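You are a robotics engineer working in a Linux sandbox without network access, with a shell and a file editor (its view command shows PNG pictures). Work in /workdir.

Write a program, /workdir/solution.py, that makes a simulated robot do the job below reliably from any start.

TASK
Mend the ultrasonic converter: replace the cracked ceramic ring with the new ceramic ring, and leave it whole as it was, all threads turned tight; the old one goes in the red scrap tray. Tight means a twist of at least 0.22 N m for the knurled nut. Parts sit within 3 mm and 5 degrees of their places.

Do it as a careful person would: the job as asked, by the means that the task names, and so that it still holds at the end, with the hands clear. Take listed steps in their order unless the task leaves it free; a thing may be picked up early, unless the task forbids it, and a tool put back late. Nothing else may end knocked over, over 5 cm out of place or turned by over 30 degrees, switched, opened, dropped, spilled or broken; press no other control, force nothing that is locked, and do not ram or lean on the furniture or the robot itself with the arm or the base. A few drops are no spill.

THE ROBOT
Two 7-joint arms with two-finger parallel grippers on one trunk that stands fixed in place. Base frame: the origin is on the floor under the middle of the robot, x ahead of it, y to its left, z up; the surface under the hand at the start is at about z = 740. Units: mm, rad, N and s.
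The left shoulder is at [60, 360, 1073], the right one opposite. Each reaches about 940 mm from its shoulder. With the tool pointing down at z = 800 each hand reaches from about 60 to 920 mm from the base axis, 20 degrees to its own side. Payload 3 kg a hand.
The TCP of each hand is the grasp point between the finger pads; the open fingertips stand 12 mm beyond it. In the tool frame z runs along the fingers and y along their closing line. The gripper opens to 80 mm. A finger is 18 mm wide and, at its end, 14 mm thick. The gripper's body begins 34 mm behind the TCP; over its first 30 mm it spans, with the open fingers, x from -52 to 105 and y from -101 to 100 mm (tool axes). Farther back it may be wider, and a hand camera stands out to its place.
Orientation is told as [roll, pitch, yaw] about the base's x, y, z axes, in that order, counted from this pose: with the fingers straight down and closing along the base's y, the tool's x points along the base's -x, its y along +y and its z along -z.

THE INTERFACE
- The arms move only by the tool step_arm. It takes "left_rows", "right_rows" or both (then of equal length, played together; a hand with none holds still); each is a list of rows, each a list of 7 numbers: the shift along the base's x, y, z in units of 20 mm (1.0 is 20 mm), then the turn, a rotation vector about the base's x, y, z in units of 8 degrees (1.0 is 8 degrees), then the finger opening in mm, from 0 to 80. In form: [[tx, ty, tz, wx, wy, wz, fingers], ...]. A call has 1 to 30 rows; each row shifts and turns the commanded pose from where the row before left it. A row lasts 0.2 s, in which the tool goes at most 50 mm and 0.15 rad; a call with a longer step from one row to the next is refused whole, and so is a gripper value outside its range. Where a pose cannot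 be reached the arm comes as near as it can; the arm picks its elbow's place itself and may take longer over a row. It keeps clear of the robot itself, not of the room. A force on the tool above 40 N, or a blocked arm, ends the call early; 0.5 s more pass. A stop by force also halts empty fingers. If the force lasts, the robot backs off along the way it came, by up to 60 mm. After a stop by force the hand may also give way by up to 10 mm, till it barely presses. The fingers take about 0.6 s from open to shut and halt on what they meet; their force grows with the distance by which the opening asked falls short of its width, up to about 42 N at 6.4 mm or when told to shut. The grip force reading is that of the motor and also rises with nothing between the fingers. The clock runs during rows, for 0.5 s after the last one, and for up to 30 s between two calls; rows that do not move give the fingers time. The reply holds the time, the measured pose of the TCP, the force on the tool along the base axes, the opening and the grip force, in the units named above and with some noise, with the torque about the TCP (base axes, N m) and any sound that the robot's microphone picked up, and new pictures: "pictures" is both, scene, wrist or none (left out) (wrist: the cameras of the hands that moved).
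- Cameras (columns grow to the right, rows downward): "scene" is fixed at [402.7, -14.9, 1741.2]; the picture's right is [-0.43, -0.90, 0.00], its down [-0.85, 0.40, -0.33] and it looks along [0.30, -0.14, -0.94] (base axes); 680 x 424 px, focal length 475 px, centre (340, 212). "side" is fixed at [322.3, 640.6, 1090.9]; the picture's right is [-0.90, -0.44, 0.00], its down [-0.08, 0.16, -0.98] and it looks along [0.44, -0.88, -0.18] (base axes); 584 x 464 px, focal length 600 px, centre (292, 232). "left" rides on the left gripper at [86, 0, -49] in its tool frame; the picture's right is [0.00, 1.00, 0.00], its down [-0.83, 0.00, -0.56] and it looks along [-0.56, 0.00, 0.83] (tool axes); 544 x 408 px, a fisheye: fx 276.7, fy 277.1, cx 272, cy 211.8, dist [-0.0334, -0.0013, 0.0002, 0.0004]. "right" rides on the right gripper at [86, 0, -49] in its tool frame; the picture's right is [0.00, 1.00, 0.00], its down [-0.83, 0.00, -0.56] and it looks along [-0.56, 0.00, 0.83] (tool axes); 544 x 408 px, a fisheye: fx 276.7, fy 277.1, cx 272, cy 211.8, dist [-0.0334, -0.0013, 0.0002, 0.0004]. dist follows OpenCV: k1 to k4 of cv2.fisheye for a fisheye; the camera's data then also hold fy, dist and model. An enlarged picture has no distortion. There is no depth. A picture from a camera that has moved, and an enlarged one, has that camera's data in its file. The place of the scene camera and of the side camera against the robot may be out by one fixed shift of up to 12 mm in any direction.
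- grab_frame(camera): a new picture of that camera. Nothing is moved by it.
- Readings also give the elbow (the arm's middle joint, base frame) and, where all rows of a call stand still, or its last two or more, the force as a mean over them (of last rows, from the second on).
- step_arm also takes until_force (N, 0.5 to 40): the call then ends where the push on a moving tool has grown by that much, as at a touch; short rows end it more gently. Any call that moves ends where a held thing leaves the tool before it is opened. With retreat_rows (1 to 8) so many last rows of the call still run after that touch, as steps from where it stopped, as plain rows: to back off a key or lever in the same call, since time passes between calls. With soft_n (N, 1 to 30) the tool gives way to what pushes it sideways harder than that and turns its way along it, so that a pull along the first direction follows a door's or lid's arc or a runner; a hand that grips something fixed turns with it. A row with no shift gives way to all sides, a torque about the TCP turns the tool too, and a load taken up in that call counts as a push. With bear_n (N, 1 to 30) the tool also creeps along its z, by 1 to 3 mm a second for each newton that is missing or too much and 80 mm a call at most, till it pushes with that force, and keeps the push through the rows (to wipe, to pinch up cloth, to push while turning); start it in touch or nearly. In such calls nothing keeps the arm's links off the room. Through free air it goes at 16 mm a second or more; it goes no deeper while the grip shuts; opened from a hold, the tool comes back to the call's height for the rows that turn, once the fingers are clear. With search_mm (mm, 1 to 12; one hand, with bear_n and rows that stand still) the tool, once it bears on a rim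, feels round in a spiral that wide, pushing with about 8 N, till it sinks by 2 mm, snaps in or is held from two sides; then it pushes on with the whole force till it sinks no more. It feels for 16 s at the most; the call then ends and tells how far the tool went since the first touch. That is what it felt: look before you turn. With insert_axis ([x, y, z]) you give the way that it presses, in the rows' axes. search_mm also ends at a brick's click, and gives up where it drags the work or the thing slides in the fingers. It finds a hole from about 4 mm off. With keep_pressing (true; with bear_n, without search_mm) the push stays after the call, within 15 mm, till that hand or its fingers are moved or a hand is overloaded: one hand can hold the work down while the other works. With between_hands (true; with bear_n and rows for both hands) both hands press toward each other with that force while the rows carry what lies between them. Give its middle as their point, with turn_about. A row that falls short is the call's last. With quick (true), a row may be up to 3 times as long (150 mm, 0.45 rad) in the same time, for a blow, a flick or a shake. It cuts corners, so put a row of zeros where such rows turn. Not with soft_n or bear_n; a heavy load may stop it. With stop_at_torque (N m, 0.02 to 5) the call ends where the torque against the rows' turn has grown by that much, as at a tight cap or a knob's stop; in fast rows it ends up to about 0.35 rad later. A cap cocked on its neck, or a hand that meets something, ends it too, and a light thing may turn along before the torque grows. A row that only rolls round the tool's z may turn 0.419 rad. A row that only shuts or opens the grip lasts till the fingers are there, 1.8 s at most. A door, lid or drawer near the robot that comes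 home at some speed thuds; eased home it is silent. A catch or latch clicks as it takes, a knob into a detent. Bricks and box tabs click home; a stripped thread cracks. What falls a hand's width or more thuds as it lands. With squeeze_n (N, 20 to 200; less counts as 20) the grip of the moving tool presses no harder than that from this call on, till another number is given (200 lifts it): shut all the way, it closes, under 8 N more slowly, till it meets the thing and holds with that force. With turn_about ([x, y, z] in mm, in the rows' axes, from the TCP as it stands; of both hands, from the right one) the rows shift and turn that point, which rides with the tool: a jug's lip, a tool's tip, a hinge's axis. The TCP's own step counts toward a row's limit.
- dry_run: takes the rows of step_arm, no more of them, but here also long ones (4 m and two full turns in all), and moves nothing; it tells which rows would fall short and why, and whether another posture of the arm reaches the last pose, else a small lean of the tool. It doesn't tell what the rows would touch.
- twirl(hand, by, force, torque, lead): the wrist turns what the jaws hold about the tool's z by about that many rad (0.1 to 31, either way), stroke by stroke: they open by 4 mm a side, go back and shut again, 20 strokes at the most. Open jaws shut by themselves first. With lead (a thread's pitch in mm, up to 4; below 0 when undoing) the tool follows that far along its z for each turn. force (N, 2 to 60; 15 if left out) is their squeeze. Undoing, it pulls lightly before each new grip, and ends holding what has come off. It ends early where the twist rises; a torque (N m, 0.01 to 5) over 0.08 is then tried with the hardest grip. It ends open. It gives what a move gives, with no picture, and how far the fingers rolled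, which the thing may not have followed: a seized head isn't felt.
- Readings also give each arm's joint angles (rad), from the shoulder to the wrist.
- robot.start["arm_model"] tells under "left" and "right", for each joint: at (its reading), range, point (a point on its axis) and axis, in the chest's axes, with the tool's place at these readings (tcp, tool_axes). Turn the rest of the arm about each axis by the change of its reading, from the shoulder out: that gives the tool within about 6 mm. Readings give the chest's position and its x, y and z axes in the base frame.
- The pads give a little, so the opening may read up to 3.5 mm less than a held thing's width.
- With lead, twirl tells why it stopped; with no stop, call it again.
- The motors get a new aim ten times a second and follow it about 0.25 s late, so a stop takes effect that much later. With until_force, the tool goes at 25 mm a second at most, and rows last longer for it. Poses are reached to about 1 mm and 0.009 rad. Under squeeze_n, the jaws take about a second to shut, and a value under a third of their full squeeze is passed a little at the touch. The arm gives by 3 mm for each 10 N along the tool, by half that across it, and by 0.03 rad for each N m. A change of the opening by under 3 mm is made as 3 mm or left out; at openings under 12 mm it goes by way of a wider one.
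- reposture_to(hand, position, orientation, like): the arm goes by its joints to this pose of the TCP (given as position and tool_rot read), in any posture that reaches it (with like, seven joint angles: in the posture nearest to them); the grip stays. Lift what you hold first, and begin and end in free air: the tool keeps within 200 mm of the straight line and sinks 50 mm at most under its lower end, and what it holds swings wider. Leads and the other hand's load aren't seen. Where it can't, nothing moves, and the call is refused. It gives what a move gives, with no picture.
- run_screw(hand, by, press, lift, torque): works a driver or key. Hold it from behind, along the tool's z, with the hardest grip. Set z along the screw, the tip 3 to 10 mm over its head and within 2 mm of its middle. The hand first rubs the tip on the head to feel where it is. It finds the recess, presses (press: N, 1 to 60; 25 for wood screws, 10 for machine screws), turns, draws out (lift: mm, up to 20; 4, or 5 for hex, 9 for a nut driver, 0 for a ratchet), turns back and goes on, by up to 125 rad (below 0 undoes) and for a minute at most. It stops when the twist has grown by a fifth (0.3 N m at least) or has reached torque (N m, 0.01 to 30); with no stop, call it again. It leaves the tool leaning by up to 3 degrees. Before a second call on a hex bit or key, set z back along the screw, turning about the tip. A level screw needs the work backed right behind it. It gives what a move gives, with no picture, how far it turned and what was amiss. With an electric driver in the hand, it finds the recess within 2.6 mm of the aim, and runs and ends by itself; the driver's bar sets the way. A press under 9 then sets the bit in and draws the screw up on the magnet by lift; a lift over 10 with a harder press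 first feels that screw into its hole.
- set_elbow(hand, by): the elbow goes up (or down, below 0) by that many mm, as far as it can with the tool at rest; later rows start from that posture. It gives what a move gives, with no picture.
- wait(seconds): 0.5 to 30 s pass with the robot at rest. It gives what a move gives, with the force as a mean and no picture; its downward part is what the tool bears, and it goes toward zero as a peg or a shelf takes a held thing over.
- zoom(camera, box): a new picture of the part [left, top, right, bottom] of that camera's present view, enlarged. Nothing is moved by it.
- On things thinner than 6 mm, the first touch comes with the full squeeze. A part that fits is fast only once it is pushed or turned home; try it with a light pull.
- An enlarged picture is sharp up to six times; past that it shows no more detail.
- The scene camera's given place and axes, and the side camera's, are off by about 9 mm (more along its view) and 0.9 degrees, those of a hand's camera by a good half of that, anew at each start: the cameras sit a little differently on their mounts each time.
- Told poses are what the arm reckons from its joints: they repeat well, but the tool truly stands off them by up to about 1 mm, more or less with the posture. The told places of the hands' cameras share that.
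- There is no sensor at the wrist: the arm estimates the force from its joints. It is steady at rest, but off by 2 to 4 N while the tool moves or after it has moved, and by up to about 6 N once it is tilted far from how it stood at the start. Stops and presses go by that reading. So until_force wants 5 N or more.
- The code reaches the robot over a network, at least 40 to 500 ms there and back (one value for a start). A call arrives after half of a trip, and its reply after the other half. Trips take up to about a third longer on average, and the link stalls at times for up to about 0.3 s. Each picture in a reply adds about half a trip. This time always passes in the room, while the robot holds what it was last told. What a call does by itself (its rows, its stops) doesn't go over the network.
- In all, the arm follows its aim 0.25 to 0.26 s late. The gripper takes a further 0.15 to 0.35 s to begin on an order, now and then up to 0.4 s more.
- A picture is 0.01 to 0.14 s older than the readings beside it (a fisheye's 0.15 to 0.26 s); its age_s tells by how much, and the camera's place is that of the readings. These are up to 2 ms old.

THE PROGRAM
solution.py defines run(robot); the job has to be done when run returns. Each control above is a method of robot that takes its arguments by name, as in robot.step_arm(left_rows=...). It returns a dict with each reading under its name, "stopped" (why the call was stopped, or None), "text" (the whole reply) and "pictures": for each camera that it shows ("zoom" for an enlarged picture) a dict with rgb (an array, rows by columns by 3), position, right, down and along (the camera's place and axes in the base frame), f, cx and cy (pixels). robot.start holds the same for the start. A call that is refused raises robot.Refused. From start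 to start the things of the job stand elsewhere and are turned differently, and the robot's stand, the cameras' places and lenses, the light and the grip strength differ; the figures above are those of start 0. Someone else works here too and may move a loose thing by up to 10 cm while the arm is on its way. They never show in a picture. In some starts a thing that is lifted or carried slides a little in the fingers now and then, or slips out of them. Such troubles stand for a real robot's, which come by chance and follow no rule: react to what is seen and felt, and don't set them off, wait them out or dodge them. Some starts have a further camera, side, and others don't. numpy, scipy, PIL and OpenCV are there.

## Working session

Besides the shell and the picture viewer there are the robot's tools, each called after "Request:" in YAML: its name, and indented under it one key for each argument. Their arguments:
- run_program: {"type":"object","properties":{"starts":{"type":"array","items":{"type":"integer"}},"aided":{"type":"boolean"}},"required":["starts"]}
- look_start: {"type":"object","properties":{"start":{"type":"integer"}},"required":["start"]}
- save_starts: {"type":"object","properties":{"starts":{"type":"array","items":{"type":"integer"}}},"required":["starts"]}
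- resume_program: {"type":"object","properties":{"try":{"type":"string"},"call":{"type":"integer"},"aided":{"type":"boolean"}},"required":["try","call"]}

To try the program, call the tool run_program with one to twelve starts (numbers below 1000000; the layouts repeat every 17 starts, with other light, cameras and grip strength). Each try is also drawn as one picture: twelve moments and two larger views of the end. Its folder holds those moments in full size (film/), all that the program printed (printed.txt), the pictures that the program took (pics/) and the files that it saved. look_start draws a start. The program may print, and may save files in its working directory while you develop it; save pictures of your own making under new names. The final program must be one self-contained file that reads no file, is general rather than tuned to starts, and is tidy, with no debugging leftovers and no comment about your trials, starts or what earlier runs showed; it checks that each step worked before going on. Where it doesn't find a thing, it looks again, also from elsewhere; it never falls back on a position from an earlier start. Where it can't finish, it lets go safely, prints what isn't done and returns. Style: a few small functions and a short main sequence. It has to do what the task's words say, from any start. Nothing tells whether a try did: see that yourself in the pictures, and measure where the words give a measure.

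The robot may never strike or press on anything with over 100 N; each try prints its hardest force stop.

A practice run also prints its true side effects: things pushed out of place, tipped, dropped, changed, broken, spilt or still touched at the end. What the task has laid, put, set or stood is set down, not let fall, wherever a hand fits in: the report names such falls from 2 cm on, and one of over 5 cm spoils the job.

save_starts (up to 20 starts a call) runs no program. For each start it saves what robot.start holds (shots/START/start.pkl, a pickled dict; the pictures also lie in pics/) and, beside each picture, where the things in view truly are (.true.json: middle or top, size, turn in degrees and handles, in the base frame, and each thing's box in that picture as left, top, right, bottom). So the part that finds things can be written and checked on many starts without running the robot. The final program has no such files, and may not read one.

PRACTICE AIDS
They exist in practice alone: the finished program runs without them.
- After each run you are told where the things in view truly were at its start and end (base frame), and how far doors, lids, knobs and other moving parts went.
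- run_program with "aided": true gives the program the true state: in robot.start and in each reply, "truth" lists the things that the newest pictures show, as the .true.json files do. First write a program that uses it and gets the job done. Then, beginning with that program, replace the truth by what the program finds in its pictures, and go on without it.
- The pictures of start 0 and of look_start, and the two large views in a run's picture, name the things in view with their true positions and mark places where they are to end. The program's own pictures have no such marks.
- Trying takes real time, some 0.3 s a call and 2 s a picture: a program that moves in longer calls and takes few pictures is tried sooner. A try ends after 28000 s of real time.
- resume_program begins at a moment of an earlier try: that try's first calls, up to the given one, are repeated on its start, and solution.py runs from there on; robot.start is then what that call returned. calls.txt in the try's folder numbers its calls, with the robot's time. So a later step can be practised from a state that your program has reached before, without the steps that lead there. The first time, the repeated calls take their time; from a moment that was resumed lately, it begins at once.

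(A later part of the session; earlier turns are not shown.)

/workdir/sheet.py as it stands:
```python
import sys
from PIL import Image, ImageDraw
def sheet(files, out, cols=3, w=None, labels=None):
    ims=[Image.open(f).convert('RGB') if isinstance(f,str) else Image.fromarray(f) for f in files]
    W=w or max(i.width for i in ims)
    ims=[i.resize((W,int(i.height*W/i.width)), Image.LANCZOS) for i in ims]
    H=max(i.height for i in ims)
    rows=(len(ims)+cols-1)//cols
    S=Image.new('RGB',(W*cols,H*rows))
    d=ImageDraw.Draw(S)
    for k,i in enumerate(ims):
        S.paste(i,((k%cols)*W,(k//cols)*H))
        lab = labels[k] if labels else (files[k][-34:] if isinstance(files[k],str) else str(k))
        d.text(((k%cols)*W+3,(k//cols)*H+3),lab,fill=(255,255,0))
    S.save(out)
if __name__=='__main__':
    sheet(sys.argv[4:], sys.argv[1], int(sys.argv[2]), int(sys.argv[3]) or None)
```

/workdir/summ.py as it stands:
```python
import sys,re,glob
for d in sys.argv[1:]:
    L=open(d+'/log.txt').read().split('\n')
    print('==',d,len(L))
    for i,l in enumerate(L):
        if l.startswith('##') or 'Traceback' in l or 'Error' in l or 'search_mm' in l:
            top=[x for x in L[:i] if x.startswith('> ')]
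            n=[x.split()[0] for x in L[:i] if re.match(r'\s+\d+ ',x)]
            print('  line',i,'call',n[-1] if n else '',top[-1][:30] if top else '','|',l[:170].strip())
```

```bash
cd /workdir && python3 summ.py runs/027_start36 runs/027_start37 runs/027_start29 | cut -c1-220; cat load.py; ls runs/027_start36 runs/027_start36/film
```

```text
== runs/027_start36 882
  line 274 call 168 > put_aside back block | ## Setback: the back block slipped from the fingers
  line 399 call 233 > put_aside electrode | ## Setback: the electrode slipped from the fingers
  line 527 call 300 > install new ring | ## Setback: the new ring slipped from the fingers
  line 615 call 348 > install electrode | ## Setback: the electrode slipped from the fingers
  line 877 call 497 > install cover | ## The converter is mended.
== runs/027_start37 988
  line 273 call 165 > put_aside back block | ## Setback: the back block slipped from the fingers
  line 477 call 272 > install new ring | ## Setback: the new ring is no longer where it was
  line 560 call 316 > install electrode | ## Setback: the electrode slipped from the fingers
  line 743 call 415 > install nut | ## Setback: the nut slipped from the fingers
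  line 805 call 449 > install nut | ## Setback: the nut is not on the converter
  line 887 call 489 > install nut | ## Setback: the right hand met something
  line 906 call 497 > install nut | ## Setback: the right hand met something
  line 925 call 505 > install nut | ## Setback: the right hand met something
  line 944 call 513 > install nut | ## Setback: the right hand met something
  line 963 call 521 > install nut | ## Setback: the right hand met something
  line 982 call 529 > install nut | ## Setback: the right hand met something
  line 983 call 529 > install nut | ## Not done: the job got no further than "install nut".
== runs/027_start29 617
  line 435 call 249 > install new ring | ## Setback: the new ring is no longer where it was
  line 467 call 263 > install new ring | ## Setback: the new ring is no longer where it was
  line 490 call 273 > install new ring | ## Setback: the new ring is no longer where it was
  line 516 call 285 > install new ring | ## Setback: the right hand met something
  line 539 call 295 > install new ring | ## Setback: the new ring is no longer where it was
  line 562 call 305 > install new ring | ## Setback: the new ring is no longer where it was
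  line 588 call 317 > install new ring | ## Setback: the right hand met something
  line 611 call 327 > install new ring | ## Setback: the new ring is no longer where it was
  line 612 call 327 > install new ring | ## Not done: the job got no further than "install new ring".
import pickle, json, glob, time
for f in sorted(glob.glob('src/*.py')):
    exec(compile(open(f).read(), f, 'exec'))
from sheet import sheet
MOUNTS=pickle.load(open('mounts.pkl','rb'))
def start_of(n): return pickle.load(open(f'shots/{n}/start.pkl','rb'))
def mk(pic, mount, hue):
    return remounted(dict(pic, position=np.subtract(pic['position'],[0,0,740]), table_hue=hue), mount)
def room_image(cam, room):
    im=np.exp(colours(cam,room.grid))-8
    im=im.clip(0,255).astype(np.uint8)
    for d,c in ((room.edge,(255,255,0)),(room.bare,(255,0,255)),(room.low,(0,255,255)),(room.tall,(255,255,255))):
        m=d<0; im[m&~ndimage.binary_erosion(m)]=c
    return im[::-1,::-1].copy()

import re, os
from PIL import Image
def run_setup(d):
    """mount of the right hand, table z, hue, axis of a run"""
    L=open(d+'/log.txt').read()
    m=re.findall(r'fit_mount .*?-> \((\[.*?\]), (\[.*?\])',L)
    tz=float(re.search(r'touch_knob -> ([-0-9.]+)',L).group(1))
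    hue=table_hue(raw_pic(d+'/pics/000_right'))
    return np.array(eval(m[1][0])), 740+tz, hue, np.array(eval(m[1][1]))
def raw_pic(stem):
    p=json.load(open(stem+'.json'))
    p={k:(np.array(v) if isinstance(v,list) else v) for k,v in p.items()}
    p['rgb']=np.array(Image.open(stem+'.png').convert('RGB'))
    return p
def run_pics(d,kind='zoom'):
    mount,tz,hue,axis=run_setup(d)
    for f in sorted(glob.glob(d+f'/pics/*_{kind}.png')):
        p=raw_pic(f[:-4])
        yield f, remounted(placed(p,tz,hue),mount)
runs/027_start36:
calls.txt
film
film.png
log.txt
pics
printed.txt
solution.py

runs/027_start36/film:
00_0s.png
01_22s.png
02_51s.png
03_75s.png
04_107s.png
05_135s.png
06_253s.png
07_421s.png
08_524s.png
09_648s.png
10_906s.png
11_1099s.png
```

```bash
cd /workdir && sed -n 385,420p runs/027_start36/log.txt | cut -c1-260; echo ......; sed -n 570,700p runs/027_start36/log.txt | grep -v "zoom$" | cut -c1-240
```

```text
       223 t=518 r step_ 1x->28  p=[745.6, -60.2, 191.2] r=[-0.3, 0.0, 0.6] F=[0.5, -0.6, -0.8] w=28.1/0.1   
       224 t=521 r step_ 11x->28 {'until_force': 8} p=[745.6, -60.2, 139.1] r=[-0.3, 0.0, 0.6] F=[1.5, -0.3, -1.2] w=28.1/0.0   
       225 t=522 r step_ 3x->28 {'until_force': 8} p=[746.0, -60.1, 125.6] r=[0.2, -0.2, 0.6] F=[0.5, 1.5, -1.2] w=28.1/0.0   
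       226 t=524 r step_ 5x->28 {'until_force': 5} p=[745.4, -60.1, 114.4] r=[0.2, -0.2, 0.6] F=[1.4, 2.0, -0.7] w=28.1/0.2   
       227 t=525 r step_ 1x->0  p=[745.3, -60.0, 114.2] r=[-0.1, -0.1, 0.9] F=[1.4, 1.6, -0.5] w=11.2/40.7   
       228 t=527 r step_ 7x->0  p=[745.0, -59.9, 129.8] r=[-0.1, -0.1, 0.9] F=[0.7, 2.4, -1.9] w=11.2/40.7   
       229 t=528 r step_ 3x->0  p=[745.0, -60.2, 153.2] r=[-0.1, 0.0, 0.9] F=[-0.1, 0.1, -2.4] w=11.2/41.0   
>>> check_below electrode
       230 t=529 r step_ 1x->0 {'pictures': 'wrist'} p=[745.0, -60.1, 153.1] r=[-0.1, 0.0, 0.9] F=[0.1, 0.2, -2.4] w=11.2/41.2   
       231 zoom
           true ring 658,90 z0 y45 | electrode 768,-60 z135 y-180 | ring 609,-330 z0 y-91 | block 696,-99 z0 y-103 | nut 629,160 z0 y78 | cover 610,-61 z0 y-90 | cracked 771,-60 z88 y-89 | tray 710,-250 z0 y-90
==== fit_foot ((8, (19, 7.5))) [769.2, -59.9] -> (0.59, [769.7, -60.3, 88.0]) 0.1s
       232 t=531 r step_ 3x->0  p=[745.9, -59.7, 169.9] r=[0.1, 0.3, 0.4] F=[0.6, 0.4, -2.9] w=11.2/40.9   
>> set_down right [769.2, -399.9]
       233 t=534 r step_ 11x->0  p=[745.6, -400.5, 170.5] r=[0.1, 0.2, 0.1] F=[1.5, 0.4, -2.0] w=0.0/31.8 stopped in row 11 (right hand): the held thing left the tool; the commanded pose is now the measured one  ['heard: thud']
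## Setback: the electrode slipped from the fingers
       234 t=535 r step_ 1x->22  p=[745.5, -399.7, 170.5] r=[0.1, 0.2, 0.1] F=[1.8, 0.2, -2.1] w=22.1/0.0   
       235 t=536 r step_ 2x->22  p=[745.0, -400.7, 191.5] r=[0.1, 0.2, 0.1] F=[0.9, -0.4, -1.2] w=22.1/0.1   
> put_aside electrode
>> on_stud electrode
       236 t=539 r step_ 11x->22  p=[769.3, -60.2, 191.8] r=[0.0, 0.2, 0.1] F=[0.1, 0.9, -1.1] w=22.1/0.1   
       237 t=540 r step_ 1x->22 {'pictures': 'wrist'} p=[769.1, -59.9, 191.8] r=[0.1, 0.2, 0.2] F=[-0.2, 1.4, -1.1] w=22.1/0.0   
       238 zoom
           true ring 658,90 z0 y45 | electrode 769,-417 z-15 y-21 TILT 159 | ring 609,-330 z0 y-91 | block 696,-99 z0 y-103 | nut 629,160 z0 y78 | cover 610,-61 z0 y-90 | cracked 771,-60 z88 y-89 | tray 710,-250 z0 y-90
=== fit_foot ((2, (19, 7.5))) [769.2, -59.9] -> (0.61, [769.0, -60.2, 95.0]) 0.5s
== on_stud -> (., None) 
>> locate electrode
       239 t=543 r step_ 11x->22  p=[769.8, -400.8, 221.5] r=[0.1, -0.3, -0.1] F=[0.4, 1.0, -0.2] w=22.1/0.1   
       240 t=544 r step_ 1x->22 {'pictures': 'wrist'} p=[769.7, -400.9, 221.3] r=[0.0, -0.3, -0.2] F=[0.8, 0.5, -0.2] w=22.1/0.0   
=== spot_parts electrode -> ([763.6, -415.6]) 0.2s
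       241 t=545 r step_ 1x->22 {'pictures': 'wrist'} p=[769.8, -400.9, 221.3] r=[0.0, -0.3, -0.2] F=[0.6, 0.4, -0.1] w=22.1/0.0   
       242 zoom
           true ring 658,90 z0 y45 | electrode 769,-417 z-15 y-21 TILT 159 | ring 609,-330 z0 y-91 | block 696,-99 z0 y-103 | cover 610,-61 z0 y-90 | cracked 771,-60 z88 y-89 | tray 710,-250 z0 y-90
=== fit_foot ((2, (19, 7.5))) [763.6, -415.6] -> (0.89, [761.8, -414.7, 10.0]) 0.1s
=== tab_angle [761.8, -414.7, 10.0] -> 5.93 0.1s
== locate -> ([761.8, -414.7, 10.0], 5.93, .) 
......
       325 t=667 r step_ 4x->0 {'until_force': 7} p=[770.0, -59.7, 106.8] r=[0.2, -0.2, 0.0] F=[0.9, -1.4, -0.4] w=36.0/40.7 stopped in row 4 (right hand): the force on the tool changed by as much as was asked; the commanded pose now l  
       326 t=668 r step_ 1x->48  p=[770.1, -59.7, 106.8] r=[0.2, -0.2, 0.0] F=[1.5, -1.0, -0.7] w=47.9/0.0   
       327 t=670 r step_ 6x->48  p=[769.7, -60.0, 191.4] r=[0.4, 0.3, 0.0] F=[0.1, 0.1, -2.2] w=47.9/0.2   
>> confirm new ring
>>> on_stud new ring
       328 t=671 r step_ 1x->48  p=[768.7, -59.8, 190.9] r=[-0.3, 0.1, 0.0] F=[1.3, 0.3, -2.1] w=47.9/0.1   
       329 t=672 r step_ 1x->48 {'pictures': 'wrist'} p=[768.9, -59.7, 191.4] r=[-0.3, 0.0, 0.0] F=[1.1, 0.2, -2.0] w=47.9/0.1   
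           true ring 771,-60 z88 y45 | electrode 769,-417 z-15 y-21 TILT 159 | ring 609,-330 z0 y-91 | block 696,-99 z0 y-103 | nut 629,160 z0 y78 | cover 610,-61 z0 y-90 | cracked 709,-251 z4 y-89 | tray 710,-250 z0 y-90
==== fit_foot ((8, (19, 7.5))) [769.2, -59.9] -> (0.64, [769.5, -59.9, 88.0]) 0.4s
=== on_stud -> (., [769.5, -59.9, 88.0]) 
== confirm -> (., [769.5, -59.9, 88.0]) 
> install electrode
>> bring_near electrode
>>> locate electrode
       331 t=675 r step_ 11x->48  p=[761.8, -415.1, 221.8] r=[-0.2, 0.0, 0.1] F=[1.9, -0.7, -1.3] w=47.9/0.0   
       332 t=676 r step_ 1x->48 {'pictures': 'wrist'} p=[761.4, -415.2, 221.1] r=[-0.3, 0.0, 0.0] F=[2.0, -1.0, -1.5] w=47.9/0.1   
==== spot_parts electrode -> ([764.7, -416.0]) 0.2s
       333 t=677 r step_ 1x->48 {'pictures': 'wrist'} p=[761.5, -415.2, 221.2] r=[-0.3, 0.0, 0.0] F=[2.0, -1.1, -1.6] w=47.9/0.0   
           true ring 771,-60 z88 y45 | electrode 769,-417 z-15 y-21 TILT 159 | ring 609,-330 z0 y-91 | block 696,-99 z0 y-103 | nut 629,160 z0 y78 | cover 610,-61 z0 y-90 | cracked 709,-251 z4 y-89 | tray 710,-250 z0 y-90
==== fit_foot ((2, (19, 7.5))) [764.7, -416.0] -> (0.86, [761.8, -415.1, 10.0]) 0.0s
==== tab_angle [761.8, -415.1, 10.0] -> 5.95 0.1s
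=== locate -> ([761.8, -415.1, 10.0], 5.95, .) 
=== plan_grasp (right, left) electrode -> Grasp(right [761.8, -415.1, 10.0] [784.2, -422.9, 27.0] [0.0, 0.0, -19.2]) 0.0s
== bring_near -> Grasp(right [761.8, -415.1, 10.0] [784.2, -422.9, 27.0] [0.0, 0.0, -19.2]) 
>> pick electrode Grasp(right [761.8, -415.1, 10.0] [784.2, -422.9, 27.0] [0.0, 0.0, -19.2])
       335 t=679 r step_ 2x->48  p=[783.7, -423.6, 192.3] r=[0.4, 0.3, 0.0] F=[2.3, -0.5, -0.1] w=47.9/0.0   
       336 t=680 r step_ 3x->28  p=[784.1, -423.1, 190.9] r=[0.0, -0.1, -19.4] F=[1.1, -1.2, -1.6] w=28.1/0.2   
       337 t=686 r step_ 26x->28 {'until_force': 8} p=[784.3, -422.7, 64.0] r=[0.0, -0.1, -19.2] F=[1.1, 0.4, -0.2] w=28.1/0.2   
       338 t=687 r step_ 1x->28 {'pictures': 'wrist'} p=[784.1, -422.8, 63.7] r=[-0.1, -0.1, -19.2] F=[1.1, 0.3, -0.3] w=28.1/0.0   
           true ring 771,-60 z88 y45 | electrode 769,-417 z-15 y-21 TILT 159 | block 696,-99 z0 y-103 | nut 629,160 z0 y78 | cover 610,-61 z0 y-90 | cracked 709,-251 z4 y-89 | tray 710,-250 z0 y-90
=== fit_foot ((2, (19, 7.5))) [761.8, -415.1] -> (0.68, [760.8, -414.1, 10.0]) 0.1s
=== tab_angle [760.8, -414.1, 10.0] -> 5.92 0.2s
>>> reach_for electrode Grasp(right [760.8, -414.1, 10.0] [782.9, -422.6, 27.0] [0.0, 0.0, -21.0])
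       340 t=688 r step_ 1x->28  p=[782.8, -422.6, 63.8] r=[-0.1, -0.1, -21.1] F=[1.6, 0.3, -0.8] w=28.1/0.1   
       341 t=689 r step_ 3x->28 {'until_force': 8} p=[782.7, -422.9, 53.3] r=[-0.1, 0.0, -21.0] F=[0.6, 0.0, -1.0] w=28.1/0.0   
       342 t=690 r step_ 3x->28 {'until_force': 8} p=[782.9, -422.7, 38.4] r=[-0.1, 0.0, -21.0] F=[1.3, -0.2, -1.2] w=28.1/0.0   
       343 t=692 r step_ 5x->28 {'until_force': 5} p=[783.3, -422.7, 28.0] r=[-0.1, 0.0, -21.0] F=[0.6, -0.1, -1.8] w=28.1/0.0   
       344 t=693 r step_ 1x->0  p=[783.4, -422.7, 28.3] r=[0.4, -0.1, -21.0] F=[0.4, 0.7, -1.2] w=10.9/40.8   
       345 t=694 r step_ 2x->0  p=[782.7, -422.9, 43.0] r=[-0.1, 0.0, -21.1] F=[1.4, -0.7, -1.9] w=10.9/41.3   
>> put_on electrode
       346 t=696 r step_ 4x->0  p=[782.2, -422.6, 169.9] r=[-0.1, 0.1, -21.0] F=[1.5, -1.1, -2.2] w=10.9/41.1   
       347 t=702 r step_ 26x->0  p=[745.1, -59.9, 170.7] r=[0.0, 0.3, 179.6] F=[0.8, -1.6, -0.7] w=10.9/41.3   
       348 t=704 r step_ 11x->0 {'until_force': 8} p=[744.7, -59.7, 127.0] r=[0.0, 0.1, 180.0] F=[0.7, -0.2, -0.7] w=0.0/31.9 stopped in row 10 (right hand): the held thing left the tool; the commanded pose is now the measured one  
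## Setback: the electrode slipped from the fingers
       349 t=705 r step_ 1x->22  p=[744.8, -60.0, 127.4] r=[0.0, 0.1, 179.9] F=[0.7, 0.0, -1.1] w=22.1/0.0   
       350 t=707 r step_ 5x->22  p=[744.2, -59.5, 192.0] r=[0.0, 0.2, 179.9] F=[0.0, -0.2, -2.8] w=22.1/0.1   
> install electrode
>> on_stud electrode
       351 t=712 r step_ 23x->22  p=[769.3, -59.9, 192.0] r=[0.3, -0.2, -0.2] F=[1.6, -0.6, -0.1] w=22.1/0.1   
       352 t=713 r step_ 1x->22 {'pictures': 'wrist'} p=[769.2, -59.9, 191.7] r=[0.2, -0.2, 0.0] F=[1.2, -0.6, 0.1] w=22.1/0.0   
           true ring 771,-60 z88 y45 | electrode 767,-60 z80 y-177 TILT 180 | ring 609,-330 z0 y-91 | block 696,-99 z0 y-103 | nut 629,160 z0 y78 | cover 610,-61 z0 y-90 | cracked 709,-251 z4 y-89 | tray 710,-250 z0 y-90
=== fit_foot ((2, (19, 7.5))) [769.2, -59.9] -> (0.66, [767.6, -59.3, 97.0]) 0.5s
== on_stud -> (., [767.6, -59.3, 97.0]) 
>> confirm electrode
>>> on_stud electrode
       354 t=714 r step_ 1x->22  p=[769.3, -59.7, 191.9] r=[-0.2, 0.0, 0.0] F=[1.3, -0.9, 0.3] w=22.1/0.1   
       355 t=715 r step_ 1x->22 {'pictures': 'wrist'} p=[769.2, -59.8, 191.6] r=[-0.2, 0.0, 0.0] F=[1.3, -0.9, 0.1] w=22.1/0.0   
           true ring 771,-60 z88 y45 | electrode 767,-60 z80 y-177 TILT 180 | ring 609,-330 z0 y-91 | block 696,-99 z0 y-103 | nut 629,160 z0 y78 | cover 610,-61 z0 y-90 | cracked 709,-251 z4 y-89 | tray 710,-250 z0 y-90
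==== fit_foot ((2, (19, 7.5))) [769.2, -59.9] -> (0.66, [767.3, -59.3, 97.0]) 0.5s
=== on_stud -> (., [767.3, -59.3, 97.0]) 
== confirm -> (., [767.3, -59.3, 97.0]) 
== tab_angle [767.3, -59.3, 97.0] -> 3.18 0.1s
> install upper ring
>> bring_near upper ring
>>> locate upper ring
       357 t=719 r step_ 10x->22  p=[607.2, -329.8, 221.7] r=[-0.1, -0.1, 0.0] F=[0.9, 0.7, -0.7] w=22.1/0.0   
       358 t=720 r step_ 1x->22 {'pictures': 'wrist'} p=[607.4, -329.8, 221.5] r=[-0.2, 0.0, 0.0] F=[1.3, 0.2, -0.5] w=22.1/0.1   
==== spot_parts upper ring -> ([606.6, -330.6], [709.6, -251.6]) 0.2s
       359 t=721 r step_ 1x->22 {'pictures': 'wrist'} p=[607.4, -329.7, 221.5] r=[-0.2, 0.0, 0.0] F=[1.3, 0.2, -0.4] w=22.1/0.0   
           true ring 771,-60 z88 y45 | electrode 767,-60 z80 y-177 TILT 180 | ring 609,-330 z0 y-91 | block 696,-99 z0 y-103 | nut 629,160 z0 y78 | cover 610,-61 z0 y-90 | cracked 709,-251 z4 y-89 | tray 710,-250 z0 y-90
==== fit_foot ((8, (19, 7.5))) [606.6, -330.6] -> (0.98, [607.3, -329.7, 0.0]) 0.1s
=== locate -> ([607.3, -329.7, 0.0], 0.0, .) 
=== plan_grasp (right, left) upper ring -> Grasp(right [607.3, -329.7, 0.0] [607.3, -329.7, 14.5] [0.0, 0.0, -0.0]) 0.1s
== bring_near -> Grasp(right [607.3, -329.7, 0.0] [607.3, -329.7, 14.5] [0.0, 0.0, -0.0]) 
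>> pick upper ring Grasp(right [607.3, -329.7, 0.0] [607.3, -329.7, 14.5] [0.0, 0.0, -0.0])
       361 t=722 r step_ 1x->22  p=[607.4, -329.8, 192.2] r=[0.2, -0.2, 0.0] F=[1.2, -1.9, -1.5] w=22.1/0.1   
       362 t=723 r step_ 1x->54  p=[607.4, -330.1, 191.8] r=[0.2, -0.2, 0.0] F=[1.6, -1.6, -1.8] w=54.1/0.1   
       363 t=730 r step_ 29x->54 {'until_force': 8} p=[607.9, -329.6, 52.5] r=[0.2, -0.2, 0.0] F=[0.8, -0.8, -0.9] w=54.1/0.0   
       364 t=731 r step_ 1x->54 {'pictures': 'wrist'} p=[607.8, -329.7, 52.6] r=[0.2, -0.2, 0.0] F=[0.7, -0.8, -0.9] w=54.1/0.0   
           true ring 771,-60 z88 y45 | electrode 767,-60 z80 y-177 TILT 180 | ring 609,-330 z0 y-91 | block 696,-99 z0 y-103 | nut 629,160 z0 y78 | cover 610,-61 z0 y-90 | cracked 709,-251 z4 y-89 | tray 710,-250 z0 y-90
=== fit_foot ((8, (19, 7.5))) [607.3, -329.7] -> (0.97, [607.5, -329.6, 0.0]) 0.1s
>>> reach_for upper ring Grasp(right [607.5, -329.6, 0.0] [607.5, -329.6, 14.5] [0.0, 0.0, -0.0])
       366 t=732 r step_ 1x->54  p=[607.9, -329.8, 51.3] r=[-0.2, 0.0, 0.0] F=[0.9, -1.1, -1.1] w=54.1/0.1   
       367 t=733 r step_ 3x->54 {'until_force': 8} p=[606.8, -329.3, 41.1] r=[-0.3, 0.1, 0.0] F=[1.8, -1.2, -0.7] w=54.1/0.1   
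       368 t=734 r step_ 4x->54 {'until_force': 8} p=[607.5, -329.9, 25.8] r=[0.2, -0.1, 0.0] F=[0.0, -0.3, -1.7] w=54.1/0.1   
       369 t=736 r step_ 5x->54 {'until_force': 5} p=[607.9, -329.8, 16.2] r=[0.2, -0.1, 0.0] F=[0.1, -1.1, -1.3] w=54.1/0.2   
       370 t=737 r step_ 1x->0  p=[607.8, -329.9, 16.2] r=[0.2, -0.1, 0.0] F=[0.1, -1.2, -1.1] w=37.0/41.0   
       371 t=738 r step_ 2x->0  p=[607.4, -329.9, 31.5] r=[0.2, -0.1, 0.0] F=[0.2, -0.5, -3.0] w=37.0/40.6   
>> put_on upper ring
       372 t=740 r step_ 5x->0  p=[607.4, -329.3, 167.2] r=[0.0, 0.4, 0.0] F=[1.9, -1.3, -2.2] w=37.0/41.0   
       373 t=743 r step_ 10x->0  p=[769.3, -59.0, 169.1] r=[0.0, 0.0, 0.0] F=[1.4, -2.5, -1.1] w=37.0/41.0   
>>> measure_hold upper ring
       374 t=744 r step_ 1x->0 {'pictures': 'wrist'} p=[769.6, -59.6, 169.2] r=[0.0, -0.1, 0.0] F=[1.4, -2.6, -1.3] w=37.0/41.2   
           true ring 771,-60 z88 y45 | electrode 767,-60 z80 y-177 TILT 180 | ring 770,-60 z153 y-91 | block 696,-99 z0 y-103 | nut 629,160 z0 y78 | cover 610,-61 z0 y-90 | cracked 709,-251 z4 y-89 | tray 710,-250 z0 y-90
==== fit_foot ((8, (19, 7.5))) [769.3, -59.6] -> (0.75, [769.6, -59.8, 153.0]) 0.2s
       376 t=745 r step_ 1x->0  p=[769.6, -59.6, 169.2] r=[0.0, -0.1, 0.0] F=[1.3, -2.5, -1.1] w=37.0/40.8   
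       377 t=747 r step_ 10x->0 {'until_force': 8} p=[769.7, -59.7, 120.0] r=[0.0, -0.1, 0.0] F=[0.1, 0.2, -0.8] w=37.0/40.6   
       378 t=749 r step_ 5x->0 {'until_force': 5} p=[770.0, -59.6, 114.2] r=[0.0, -0.1, 0.0] F=[0.2, 0.7, -0.3] w=37.0/40.9 stopped in row 5 (right hand): the force on the tool changed by as much as was asked; the commanded pose now l  
       379 t=750 r step_ 3x->0 {'until_force': 7} p=[770.2, -59.4, 114.2] r=[0.2, -0.2, 0.0] F=[0.2, -0.7, 5.4] w=37.0/41.4   
       380 t=752 r step_ 1x->48  p=[770.2, -59.3, 114.2] r=[0.0, -0.1, 0.0] F=[-0.3, 0.9, -0.3] w=47.9/0.0   
       381 t=754 r step_ 6x->48  p=[769.0, -59.6, 190.6] r=[0.0, -0.1, 0.0] F=[0.5, 0.3, -0.3] w=47.9/0.0   
>> confirm upper ring
>>> on_stud upper ring
       382 t=755 r step_ 1x->48  p=[769.3, -59.8, 191.6] r=[0.2, 0.4, 0.0] F=[-0.2, 0.8, -1.0] w=47.9/0.1   
       383 t=756 r step_ 1x->48 {'pictures': 'wrist'} p=[769.2, -59.8, 191.2] r=[0.2, 0.4, 0.0] F=[-0.2, 0.7, -1.2] w=47.9/0.1   
           true ring 771,-60 z88 y45 | electrode 767,-60 z80 y-178 TILT 180 | ring 771,-60 z98 y-91 | block 696,-99 z0 y-103 | nut 629,160 z0 y78 | cover 610,-61 z0 y-90 | cracked 709,-251 z4 y-89 | tray 710,-250 z0 y-90
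==== fit_foot ((8, (19, 7.5))) [769.2, -59.9] -> (0.6, [769.7, -59.2, 98.0]) 0.5s
=== on_stud -> (., [769.7, -59.2, 98.0]) 
== confirm -> (., [769.7, -59.2, 98.0]) 
> install back block
>> bring_near back block
>>> locate back block
       385 t=758 r step_ 3x->48  p=[695.4, -97.4, 221.5] r=[-0.1, 0.2, 0.0] F=[-0.9, -1.7, -0.9] w=47.9/0.1   
       386 t=760 r step_ 1x->48 {'pictures': 'wrist'} p=[695.2, -98.3, 221.4] r=[-0.1, 0.1, 0.0] F=[-0.7, -1.4, -0.9] w=47.9/0.1   
==== spot_parts back block -> ([609.6, -46.1], [694.6, -99.1]) 0.2s
       387 t=761 r step_ 1x->48 {'pictures': 'wrist'} p=[695.1, -98.2, 221.3] r=[-0.1, 0.2, 0.0] F=[-0.7, -1.3, -0.9] w=47.9/0.1   
           true ring 771,-60 z88 y45 | electrode 767,-60 z80 y-178 TILT 180 | ring 771,-60 z98 y-91 | block 696,-99 z0 y-103 | nut 629,160 z0 y78 | cover 610,-61 z0 y-90 | cracked 709,-251 z4 y-89 | tray 710,-250 z0 y-90
==== fit_foot ((18, (19, 7.5))) [694.6, -99.1] -> (0.93, [695.1, -98.9, 0.0]) 0.1s
=== locate -> ([695.1, -98.9, 0.0], 0.0, .) 
=== plan_grasp (right, left) back block -> Grasp(right [695.1, -98.9, 0.0] [695.1, -98.9, 17.0] [0.0, 0.0, 10.0]) 0.0s
== bring_near -> Grasp(right [695.1, -98.9, 0.0] [695.1, -98.9, 17.0] [0.0, 0.0, 10.0]) 
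```

```bash
cd /workdir && sed -n 720,890p runs/027_start37/log.txt | grep -v "zoom$" | cut -c1-250
```

```text
       402 t=868 r step_ 1x->48 {'pictures': 'wrist'} p=[609.3, -228.8, 218.2] r=[0.3, 0.1, 0.0] F=[-1.0, 0.0, -1.3] w=47.7/0.0   
           true ring 770,-10 z88 y-177 | electrode 767,-10 z96 y180 | ring 770,-10 z98 y-90 | block 771,-10 z106 y-91 | nut 610,-229 z0 y83 | cover 610,-10 z0 y-90 | cracked 708,-199 z4 y-88 | tray 710,-200 z0 y-90
==== fit_foot ((14, (15, 5.4))) [607.8, -228.7] -> (0.96, [609.3, -227.9, 0.0]) 0.1s
=== locate -> ([609.3, -227.9, 0.0], 0.0, .) 
=== plan_grasp (right, left) nut -> Grasp(right [609.3, -227.9, 0.0] [609.3, -227.9, 15.5] [0.0, 0.0, 0.0]) 0.1s
== bring_near -> Grasp(right [609.3, -227.9, 0.0] [609.3, -227.9, 15.5] [0.0, 0.0, 0.0]) 
>> pick nut Grasp(right [609.3, -227.9, 0.0] [609.3, -227.9, 15.5] [0.0, 0.0, 0.0])
       404 t=870 r step_ 1x->48  p=[609.6, -228.7, 188.9] r=[-0.2, 0.1, 0.0] F=[-0.9, 0.7, 0.5] w=47.7/0.0   
       405 t=871 r step_ 1x->46  p=[609.6, -228.9, 188.8] r=[-0.2, 0.1, 0.0] F=[-1.4, 0.7, 0.4] w=47.7/0.2   
       406 t=877 r step_ 28x->46 {'until_force': 8} p=[609.6, -229.0, 49.1] r=[-0.3, 0.1, 0.0] F=[-0.4, -0.4, -1.3] w=47.7/0.1   
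       407 t=878 r step_ 1x->46 {'pictures': 'wrist'} p=[609.4, -229.1, 49.1] r=[-0.3, 0.1, 0.0] F=[-0.4, -0.5, -1.4] w=47.7/0.0   
           true ring 770,-10 z88 y-177 | nut 610,-229 z0 y83 | cover 610,-10 z0 y-90 | cracked 708,-199 z4 y-88 | tray 710,-200 z0 y-90
=== fit_foot ((14, (15, 5.4))) [609.3, -227.9] -> (0.92, [609.7, -228.3, 0.0]) 0.0s
>>> reach_for nut Grasp(right [609.7, -228.3, 0.0] [609.7, -228.3, 15.5] [0.0, 0.0, 0.0])
       409 t=880 r step_ 1x->46  p=[609.4, -229.1, 49.0] r=[0.2, 0.1, 0.0] F=[-1.1, 0.4, -0.9] w=47.7/0.1   
       410 t=881 r step_ 2x->46 {'until_force': 8} p=[609.5, -229.1, 39.0] r=[0.2, 0.1, 0.0] F=[-0.4, -0.4, -2.8] w=47.7/0.1   
       411 t=882 r step_ 3x->46 {'until_force': 8} p=[609.5, -228.5, 24.3] r=[-0.3, -0.4, 0.0] F=[-1.2, 0.9, -0.6] w=47.7/0.0   
       412 t=884 r step_ 5x->46 {'until_force': 5} p=[609.6, -229.1, 14.3] r=[0.0, -0.1, 0.1] F=[-0.2, -0.5, -1.5] w=47.7/0.1   
       413 t=886 r step_ 1x->0  p=[609.6, -228.9, 14.4] r=[0.0, -0.1, 0.1] F=[-0.2, -0.2, -1.7] w=28.8/44.9   
       414 t=887 r step_ 2x->0  p=[609.1, -229.3, 29.7] r=[0.0, -0.1, 0.1] F=[-1.0, 0.5, -3.4] w=28.8/44.7   
>> put_on nut
       415 t=888 r step_ 5x->0  p=[610.0, -228.9, 113.8] r=[0.1, -0.1, 0.1] F=[-1.3, 1.0, -0.4] w=0.0/34.9 stopped in row 4 (right hand): the held thing left the tool; the commanded pose is now the measured one  
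## Setback: the nut slipped from the fingers
       416 t=890 r step_ 1x->40  p=[610.0, -228.8, 113.9] r=[0.1, -0.1, 0.1] F=[-1.3, 1.1, -0.3] w=40.0/0.0   
       417 t=892 r step_ 5x->40  p=[609.6, -228.8, 189.2] r=[0.1, -0.1, 0.1] F=[-1.9, 0.2, -1.0] w=40.0/0.0   
> install nut
>> bring_near nut
>>> locate nut
       418 t=893 r step_ 1x->40  p=[610.5, -229.1, 218.6] r=[0.1, 0.0, 0.1] F=[-1.7, -0.8, -2.2] w=40.0/0.1   
       419 t=894 r step_ 1x->40 {'pictures': 'wrist'} p=[610.5, -229.0, 218.8] r=[0.1, -0.1, 0.1] F=[-1.8, -0.6, -1.9] w=40.0/0.1   
==== spot_parts nut -> ([593.9, -155.8], [646.9, 88.2], [730.9, -72.8]) 0.2s
       420 t=895 r step_ 1x->40 {'pictures': 'wrist'} p=[610.5, -229.0, 218.8] r=[0.1, -0.1, 0.1] F=[-1.8, -0.6, -2.0] w=40.0/0.0   
           true ring 770,-10 z88 y-177 | electrode 767,-10 z96 y180 | ring 770,-10 z98 y-90 | block 771,-10 z106 y-91 | nut 595,-155 z0 y-56 TILT 180 | cover 610,-10 z0 y-90 | cracked 708,-199 z4 y-88 | tray 710,-200 z0 y-90
==== fit_foot ((14, (15, 5.4))) [593.9, -155.8] -> (0.83, [593.9, -155.2, 0.0]) 0.1s
>>>> locate nut
       422 t=897 r step_ 3x->40  p=[593.9, -155.9, 219.2] r=[0.0, -0.1, 0.0] F=[-0.3, -0.6, -1.1] w=40.0/0.0   
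       423 t=898 r step_ 1x->40 {'pictures': 'wrist'} p=[593.7, -156.0, 219.0] r=[0.1, 0.0, 0.1] F=[-0.1, -0.4, -1.4] w=40.0/0.0   
===== spot_parts nut -> ([592.9, -154.6], [652.9, 55.4], [728.9, -72.6]) 0.2s
       424 t=899 r step_ 1x->40 {'pictures': 'wrist'} p=[593.7, -156.0, 219.0] r=[0.1, 0.0, 0.1] F=[-0.1, -0.4, -1.4] w=40.0/0.0   
           true ring 770,-10 z88 y-177 | electrode 767,-10 z96 y180 | ring 770,-10 z98 y-90 | block 771,-10 z106 y-91 | nut 595,-155 z0 y-56 TILT 180 | cover 610,-10 z0 y-90 | cracked 708,-199 z4 y-88 | tray 710,-200 z0 y-90
===== fit_foot ((14, (15, 5.4))) [592.9, -154.6] -> (0.93, [593.3, -154.2, 0.0]) 0.0s
==== locate -> ([593.3, -154.2, 0.0], 0.0, .) 
=== locate -> ([593.3, -154.2, 0.0], 0.0, .) 
=== plan_grasp (right, left) nut -> Grasp(right [593.3, -154.2, 0.0] [593.3, -154.2, 15.5] [0.0, 0.0, 0.0]) 0.1s
== bring_near -> Grasp(right [593.3, -154.2, 0.0] [593.3, -154.2, 15.5] [0.0, 0.0, 0.0]) 
>> pick nut Grasp(right [593.3, -154.2, 0.0] [593.3, -154.2, 15.5] [0.0, 0.0, 0.0])
       426 t=901 r step_ 1x->40  p=[593.0, -154.8, 189.1] r=[0.1, -0.1, 0.1] F=[-0.1, 1.3, 0.5] w=40.0/0.0   
       427 t=903 r step_ 1x->46  p=[592.9, -154.8, 188.9] r=[0.1, 0.0, -0.4] F=[-0.5, 0.8, -0.3] w=46.1/0.0   
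       428 t=909 r step_ 28x->46 {'until_force': 8} p=[593.2, -155.1, 49.0] r=[0.0, 0.0, 0.1] F=[-1.3, 0.0, -1.5] w=46.1/0.1   
       429 t=910 r step_ 1x->46 {'pictures': 'wrist'} p=[593.0, -155.2, 49.0] r=[0.0, 0.0, 0.1] F=[-1.4, 0.0, -1.4] w=46.1/0.0   
           true ring 770,-10 z88 y-177 | nut 595,-155 z0 y-56 TILT 180 | cover 610,-10 z0 y-90 | cracked 708,-199 z4 y-88 | tray 710,-200 z0 y-90
=== fit_foot ((14, (15, 5.4))) [593.3, -154.2] -> (0.52, [590.9, -154.8, 0.0]) 0.0s
>>> reach_for nut Grasp(right [590.9, -154.8, 0.0] [590.9, -154.8, 15.5] [0.0, 0.0, 0.0])
       431 t=912 r step_ 1x->46  p=[590.9, -155.2, 48.7] r=[0.0, 0.0, 0.1] F=[-0.7, -0.8, -0.3] w=46.1/0.1   
       432 t=913 r step_ 2x->46 {'until_force': 8} p=[590.7, -155.4, 39.6] r=[0.0, 0.1, 0.1] F=[1.3, -1.7, -0.1] w=46.1/0.1   
       433 t=914 r step_ 4x->46 {'until_force': 8} p=[591.3, -155.4, 24.2] r=[0.0, 0.0, 0.1] F=[-2.5, -1.6, -0.1] w=46.1/0.0   
       434 t=916 r step_ 5x->46 {'until_force': 5} p=[591.2, -155.5, 14.3] r=[0.0, 0.0, 0.1] F=[-1.6, -1.5, -2.3] w=46.1/0.2   
       435 t=918 r step_ 1x->0  p=[591.1, -155.5, 14.2] r=[0.0, 0.0, 0.1] F=[-1.7, -1.4, -2.3] w=29.0/44.4   
       436 t=919 r step_ 2x->0  p=[591.1, -155.4, 28.6] r=[0.0, 0.0, 0.1] F=[-2.2, -0.5, -1.3] w=29.0/44.8   
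>> put_on nut
       437 t=921 r step_ 5x->0  p=[591.0, -156.3, 167.0] r=[0.0, 0.1, -0.4] F=[0.2, 1.0, -1.6] w=28.8/45.0   
       438 t=923 r step_ 7x->0  p=[769.1, -10.6, 165.6] r=[-0.2, 0.0, 0.1] F=[-1.7, -0.1, -2.0] w=28.8/45.0   
>>> measure_hold nut
       439 t=924 r step_ 1x->0 {'pictures': 'wrist'} p=[768.6, -10.2, 166.3] r=[-0.1, -0.1, 0.1] F=[0.1, -0.1, -2.2] w=28.8/45.0   
           true ring 770,-10 z88 y-177 | electrode 767,-10 z96 y180 | ring 770,-10 z98 y-90 | block 771,-10 z106 y-91 | nut 773,-11 z152 y-53 TILT 180 | cover 610,-10 z0 y-90 | cracked 708,-199 z4 y-88 | tray 710,-200 z0 y-90
==== fit_foot ((14, (15, 5.4))) [768.4, -9.5] -> (0.42, [771.9, -7.9, 150.1]) 0.2s
       441 t=926 r step_ 1x->0  p=[765.4, -12.0, 167.6] r=[-0.1, 0.0, 0.1] F=[0.7, -0.2, -0.6] w=28.8/45.1   
       442 t=927 r step_ 3x->0 {'until_force': 8} p=[765.6, -12.0, 155.5] r=[-0.1, -0.1, 0.1] F=[-0.7, -0.8, -0.6] w=28.8/45.4   
       443 t=929 r step_ 5x->0 {'until_force': 5} p=[765.8, -11.8, 153.7] r=[-0.1, -0.1, 0.1] F=[1.0, 0.0, 1.0] w=28.8/45.2 stopped in row 4 (right hand): the force on the tool changed by as much as was asked; the commanded pose now l  
       444 t=931 r step_ 6x->0 {'until_force': 7} p=[765.9, -11.8, 153.7] r=[-0.1, 0.0, 0.1] F=[0.4, -1.0, 1.5] w=28.8/44.7 stopped in row 5 (right hand): the force on the tool changed by as much as was asked; the commanded pose now l  
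       445 t=932 r step_ 1x->40  p=[765.9, -11.8, 153.6] r=[-0.1, -0.1, 0.1] F=[0.5, -1.0, 1.0] w=39.8/0.1   
       446 t=933 r step_ 3x->40  p=[765.8, -11.9, 188.9] r=[-0.1, -0.1, 0.1] F=[0.5, -0.6, -1.7] w=39.8/0.1   
>> confirm nut
>>> on_stud nut
       447 t=934 r step_ 1x->40  p=[768.9, -11.6, 189.4] r=[-0.1, 0.4, -0.4] F=[-0.3, -0.7, -0.1] w=39.8/0.0   
       448 t=935 r step_ 1x->40 {'pictures': 'wrist'} p=[768.8, -11.9, 188.7] r=[-0.2, 0.4, -0.4] F=[-0.7, -1.5, -1.3] w=39.8/0.1   
           true ring 770,-10 z88 y-177 | electrode 767,-10 z96 y180 | ring 770,-10 z98 y-90 | block 771,-10 z106 y-91 | nut 774,-26 z120 y-3 TILT 90 | cover 610,-10 z0 y-90 | cracked 708,-199 z4 y-88 | tray 710,-200 z0 y-90
==== fit_foot ((14, (15, 5.4))) [768.9, -9.4] -> (0.14, [768.2, -9.3, 125.0]) 0.2s
=== on_stud -> (., None) 
## Setback: the nut is not on the converter
> install nut
>> on_stud nut
       450 t=937 r step_ 1x->40  p=[768.6, -12.0, 188.6] r=[-0.1, -0.1, 0.1] F=[-1.4, -0.5, -1.8] w=39.8/0.0   
       451 t=938 r step_ 1x->40 {'pictures': 'wrist'} p=[768.7, -12.0, 188.7] r=[-0.1, -0.1, 0.1] F=[-1.4, -0.5, -1.8] w=39.8/0.1   
           true ring 770,-10 z88 y-177 | electrode 767,-10 z96 y180 | ring 770,-10 z98 y-90 | block 771,-10 z106 y-91 | nut 774,-26 z120 y-3 TILT 90 | cover 610,-10 z0 y-90 | cracked 708,-199 z4 y-88 | tray 710,-200 z0 y-90
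=== fit_foot ((14, (15, 5.4))) [768.9, -9.4] -> (0.13, [765.9, -9.4, 127.0]) 0.2s
== on_stud -> (., None) 
>> bring_near nut
>>> locate nut
       453 t=940 r step_ 2x->40  p=[752.9, -19.1, 219.6] r=[-0.1, -0.1, 0.1] F=[-0.1, 0.1, -1.4] w=39.8/0.0   
       454 t=941 r step_ 1x->40 {'pictures': 'wrist'} p=[752.9, -19.1, 219.2] r=[-0.1, -0.1, 0.1] F=[0.0, 0.3, -0.9] w=39.8/0.0   
==== spot_parts nut -> ([733.4, -70.4], [863.4, -32.4], [865.4, -2.4]) 0.2s
       455 t=942 r step_ 1x->40 {'pictures': 'wrist'} p=[752.9, -19.1, 219.2] r=[-0.1, -0.1, 0.1] F=[-0.1, 0.3, -0.9] w=39.8/0.0   
           true ring 770,-10 z88 y-177 | electrode 767,-10 z96 y180 | ring 770,-10 z98 y-90 | block 771,-10 z106 y-91 | nut 774,-26 z120 y-3 TILT 90 | cover 610,-10 z0 y-90 | cracked 708,-199 z4 y-88 | tray 710,-200 z0 y-90
==== fit_foot ((14, (15, 5.4))) [733.4, -70.4] -> (0.33, [733.4, -67.5, 0.0]) 0.1s
       457 t=944 r step_ 1x->40 {'pictures': 'wrist'} p=[752.9, -19.1, 219.2] r=[-0.1, -0.1, 0.1] F=[-0.1, 0.3, -0.9] w=39.8/0.1   
           true ring 770,-10 z88 y-177 | electrode 767,-10 z96 y180 | ring 770,-10 z98 y-90 | block 771,-10 z106 y-91 | nut 774,-26 z120 y-3 TILT 90 | cover 610,-10 z0 y-90 | cracked 708,-199 z4 y-88 | tray 710,-200 z0 y-90
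==== fit_foot ((14, (15, 5.4))) [865.4, -2.4] -> (0.18, [869.9, -2.0, 0.0]) 0.1s
       459 t=946 r step_ 1x->40 {'pictures': 'wrist'} p=[752.9, -19.1, 219.2] r=[-0.1, -0.1, 0.1] F=[-0.1, 0.2, -0.9] w=39.8/0.1   
           true ring 770,-10 z88 y-177 | electrode 767,-10 z96 y180 | ring 770,-10 z98 y-90 | block 771,-10 z106 y-91 | nut 774,-26 z120 y-3 TILT 90 | cover 610,-10 z0 y-90 | cracked 708,-199 z4 y-88 | tray 710,-200 z0 y-90
==== fit_foot ((14, (15, 5.4))) [863.4, -32.4] -> (0.24, [858.4, -31.3, 10.0]) 0.0s
       461 t=948 r step_ 4x->40  p=[789.5, -141.6, 219.6] r=[0.5, -0.1, -0.3] F=[-0.8, 1.0, -4.0] w=39.8/0.0   
       462 t=949 r step_ 1x->40 {'pictures': 'wrist'} p=[789.3, -141.9, 218.9] r=[0.4, 0.0, -0.4] F=[0.0, 0.2, -1.7] w=39.8/0.1   
==== spot_parts nut -> ([732.5, -71.2], [801.5, -70.2]) 0.2s
       463 t=950 r step_ 1x->40 {'pictures': 'wrist'} p=[789.3, -141.9, 218.9] r=[0.4, 0.0, -0.4] F=[-0.2, 0.1, -1.5] w=39.8/0.0   
           true ring 770,-10 z88 y-177 | electrode 767,-10 z96 y180 | ring 770,-10 z98 y-90 | block 771,-10 z106 y-91 | nut 774,-26 z120 y-3 TILT 90 | cover 610,-10 z0 y-90 | cracked 708,-199 z4 y-88 | tray 710,-200 z0 y-90
==== fit_foot ((14, (15, 5.4))) [801.5, -70.2] -> (0.28, [801.7, -69.9, 0.0]) 0.1s
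       465 t=952 r step_ 1x->40 {'pictures': 'wrist'} p=[789.3, -141.9, 218.9] r=[0.4, 0.0, -0.4] F=[-0.2, 0.2, -1.6] w=39.8/0.0   
           true ring 770,-10 z88 y-177 | electrode 767,-10 z96 y180 | ring 770,-10 z98 y-90 | block 771,-10 z106 y-91 | nut 774,-26 z120 y-3 TILT 90 | cover 610,-10 z0 y-90 | cracked 708,-199 z4 y-88 | tray 710,-200 z0 y-90
==== fit_foot ((14, (15, 5.4))) [732.5, -71.2] -> (0.32, [733.4, -69.6, 0.0]) 0.1s
       467 t=956 r step_ 12x->40  p=[478.8, -362.8, 359.8] r=[0.1, 0.1, 0.1] F=[-2.1, -1.0, 0.0] w=39.8/0.1   
       468 t=959 l step_ 13x->80  p=[788.6, 121.0, 219.8] r=[0.0, 0.1, -0.2] F=[0.4, -1.1, 0.1] w=80.0/0.1   
       469 t=960 l step_ 1x->80 {'pictures': 'wrist'} p=[788.3, 120.8, 219.4] r=[-0.1, 0.0, -0.2] F=[0.2, -2.0, -0.9] w=80.0/0.0   
==== spot_parts nut -> ([858.3, -193.0]) 0.2s
       470 t=961 l step_ 1x->80 {'pictures': 'wrist'} p=[788.3, 120.8, 219.4] r=[-0.1, 0.0, -0.2] F=[0.2, -1.9, -1.1] w=80.0/0.0   
           true ring 770,-10 z88 y-177 | electrode 767,-10 z96 y180 | ring 770,-10 z98 y-90 | block 771,-10 z106 y-91 | nut 774,-26 z120 y-3 TILT 90 | cover 610,-10 z0 y-90 | cracked 708,-199 z4 y-88 | tray 710,-200 z0 y-90
==== fit_foot ((14, (15, 5.4))) [858.3, -193.0] -> (0.28, [857.5, -190.4, 0.0]) 0.1s
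       472 t=965 l step_ 13x->80  p=[480.2, 360.3, 359.8] r=[-0.2, -0.1, -0.2] F=[0.1, -2.1, 0.3] w=80.0/0.1   
       473 t=968 r step_ 9x->40  p=[619.0, -141.7, 219.2] r=[-0.2, 0.3, 0.0] F=[-1.4, 1.0, -0.2] w=39.8/0.0   
       474 t=969 r step_ 1x->40 {'pictures': 'wrist'} p=[619.1, -141.6, 219.0] r=[-0.1, 0.3, 0.0] F=[-0.8, 0.1, -0.4] w=39.8/0.0   
==== spot_parts nut -> ([642.6, 48.8], [729.6, -71.2]) 0.1s
       475 t=970 r step_ 1x->40 {'pictures': 'wrist'} p=[619.1, -141.7, 219.0] r=[-0.1, 0.3, 0.0] F=[-0.8, 0.2, -0.5] w=39.8/0.0   
           true ring 770,-10 z88 y-177 | electrode 767,-10 z96 y180 | ring 770,-10 z98 y-90 | block 771,-10 z106 y-91 | nut 774,-26 z120 y-3 TILT 90 | cover 610,-10 z0 y-90 | cracked 708,-199 z4 y-88 | tray 710,-200 z0 y-90
==== fit_foot ((14, (15, 5.4))) [729.6, -71.2] -> (0.32, [723.5, -72.6, 10.0]) 0.1s
       477 t=972 r step_ 1x->40 {'pictures': 'wrist'} p=[619.1, -141.7, 219.0] r=[-0.1, 0.3, 0.0] F=[-0.8, 0.1, -0.5] w=39.8/0.2   
           true ring 770,-10 z88 y-177 | electrode 767,-10 z96 y180 | ring 770,-10 z98 y-90 | block 771,-10 z106 y-91 | nut 774,-26 z120 y-3 TILT 90 | cover 610,-10 z0 y-90 | cracked 708,-199 z4 y-88 | tray 710,-200 z0 y-90
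==== fit_foot ((14, (15, 5.4))) [642.6, 48.8] -> (0.53, [643.7, 50.3, 0.0]) 0.1s
>>>> locate nut
       479 t=974 r step_ 6x->40  p=[643.4, 48.0, 219.0] r=[-0.3, 0.0, 0.0] F=[0.2, -1.1, -1.5] w=39.8/0.0   
       480 t=975 r step_ 1x->40 {'pictures': 'wrist'} p=[643.4, 47.8, 219.3] r=[-0.2, -0.1, 0.1] F=[-1.3, -0.1, -1.4] w=39.8/0.1   
===== spot_parts nut -> ([630.6, -35.6]) 0.2s
       481 t=977 r step_ 1x->40 {'pictures': 'wrist'} p=[643.3, 47.8, 219.3] r=[-0.2, -0.1, 0.1] F=[-1.3, -0.2, -1.2] w=39.8/0.0   
           true ring 770,-10 z88 y-177 | electrode 767,-10 z96 y180 | ring 770,-10 z98 y-90 | block 771,-10 z106 y-91 | nut 774,-26 z120 y-3 TILT 90 | cover 610,-10 z0 y-90 | cracked 708,-199 z4 y-88 | tray 710,-200 z0 y-90
===== fit_foot ((14, (15, 5.4))) [630.6, -35.6] -> (0.5, [632.0, -35.5, 0.0]) 0.1s
>>>>> locate nut
       483 t=979 r step_ 3x->40  p=[631.8, -38.1, 218.7] r=[0.0, -0.2, 0.1] F=[-0.9, 0.4, -0.4] w=39.8/0.0   
       484 t=980 r step_ 1x->40 {'pictures': 'wrist'} p=[631.9, -37.9, 218.8] r=[-0.2, -0.1, 0.0] F=[-0.1, 0.4, -0.3] w=39.8/0.0   
====== spot_parts nut -> ([638.1, 1.4], [729.1, -69.6]) 0.2s
       485 t=981 r step_ 1x->40 {'pictures': 'wrist'} p=[631.9, -37.9, 218.8] r=[-0.2, -0.1, 0.0] F=[-0.1, 0.4, -0.3] w=39.8/0.1   
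           true ring 770,-10 z88 y-177 | electrode 767,-10 z96 y180 | ring 770,-10 z98 y-90 | block 771,-10 z106 y-91 | nut 774,-26 z120 y-3 TILT 90 | cover 610,-10 z0 y-90 | cracked 708,-199 z4 y-88 | tray 710,-200 z0 y-90
====== fit_foot ((14, (15, 5.4))) [638.1, 1.4] -> (0.45, [637.9, 3.0, 0.0]) 0.1s
===== locate -> ([637.9, 3.0, 0.0], 0.0, .) 
==== locate -> ([637.9, 3.0, 0.0], 0.0, .) 
=== locate -> ([637.9, 3.0, 0.0], 0.0, .) 
=== plan_grasp (right, left) nut -> Grasp(right [637.9, 3.0, 0.0] [637.9, 3.0, 15.5] [0.0, 0.0, -30.0]) 0.1s
== bring_near -> Grasp(right [637.9, 3.0, 0.0] [637.9, 3.0, 15.5] [0.0, 0.0, -30.0]) 
>> pick nut Grasp(right [637.9, 3.0, 0.0] [637.9, 3.0, 15.5] [0.0, 0.0, -30.0])
       487 t=983 r step_ 2x->40  p=[637.8, 0.7, 188.9] r=[0.3, 0.0, 0.0] F=[-1.3, -0.4, 0.2] w=39.8/0.1   
       488 t=985 r step_ 4x->46  p=[636.7, 0.8, 188.9] r=[0.3, 0.0, -30.3] F=[-1.6, 1.3, -1.2] w=45.8/0.1   
       489 t=989 r step_ 28x->46 {'until_force': 8} p=[637.4, 0.9, 105.1] r=[0.2, 0.0, -30.1] F=[-0.7, 0.0, -0.5] w=45.8/0.0 stopped in row 19 (right hand): the force on the tool changed by as much as was asked; the commanded pose now   
## Setback: the right hand met something
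       490 t=991 r step_ 6x->46  p=[636.3, 0.8, 189.2] r=[0.3, 0.0, -30.1] F=[-1.2, -0.2, -1.5] w=45.8/0.1   
> install nut
```

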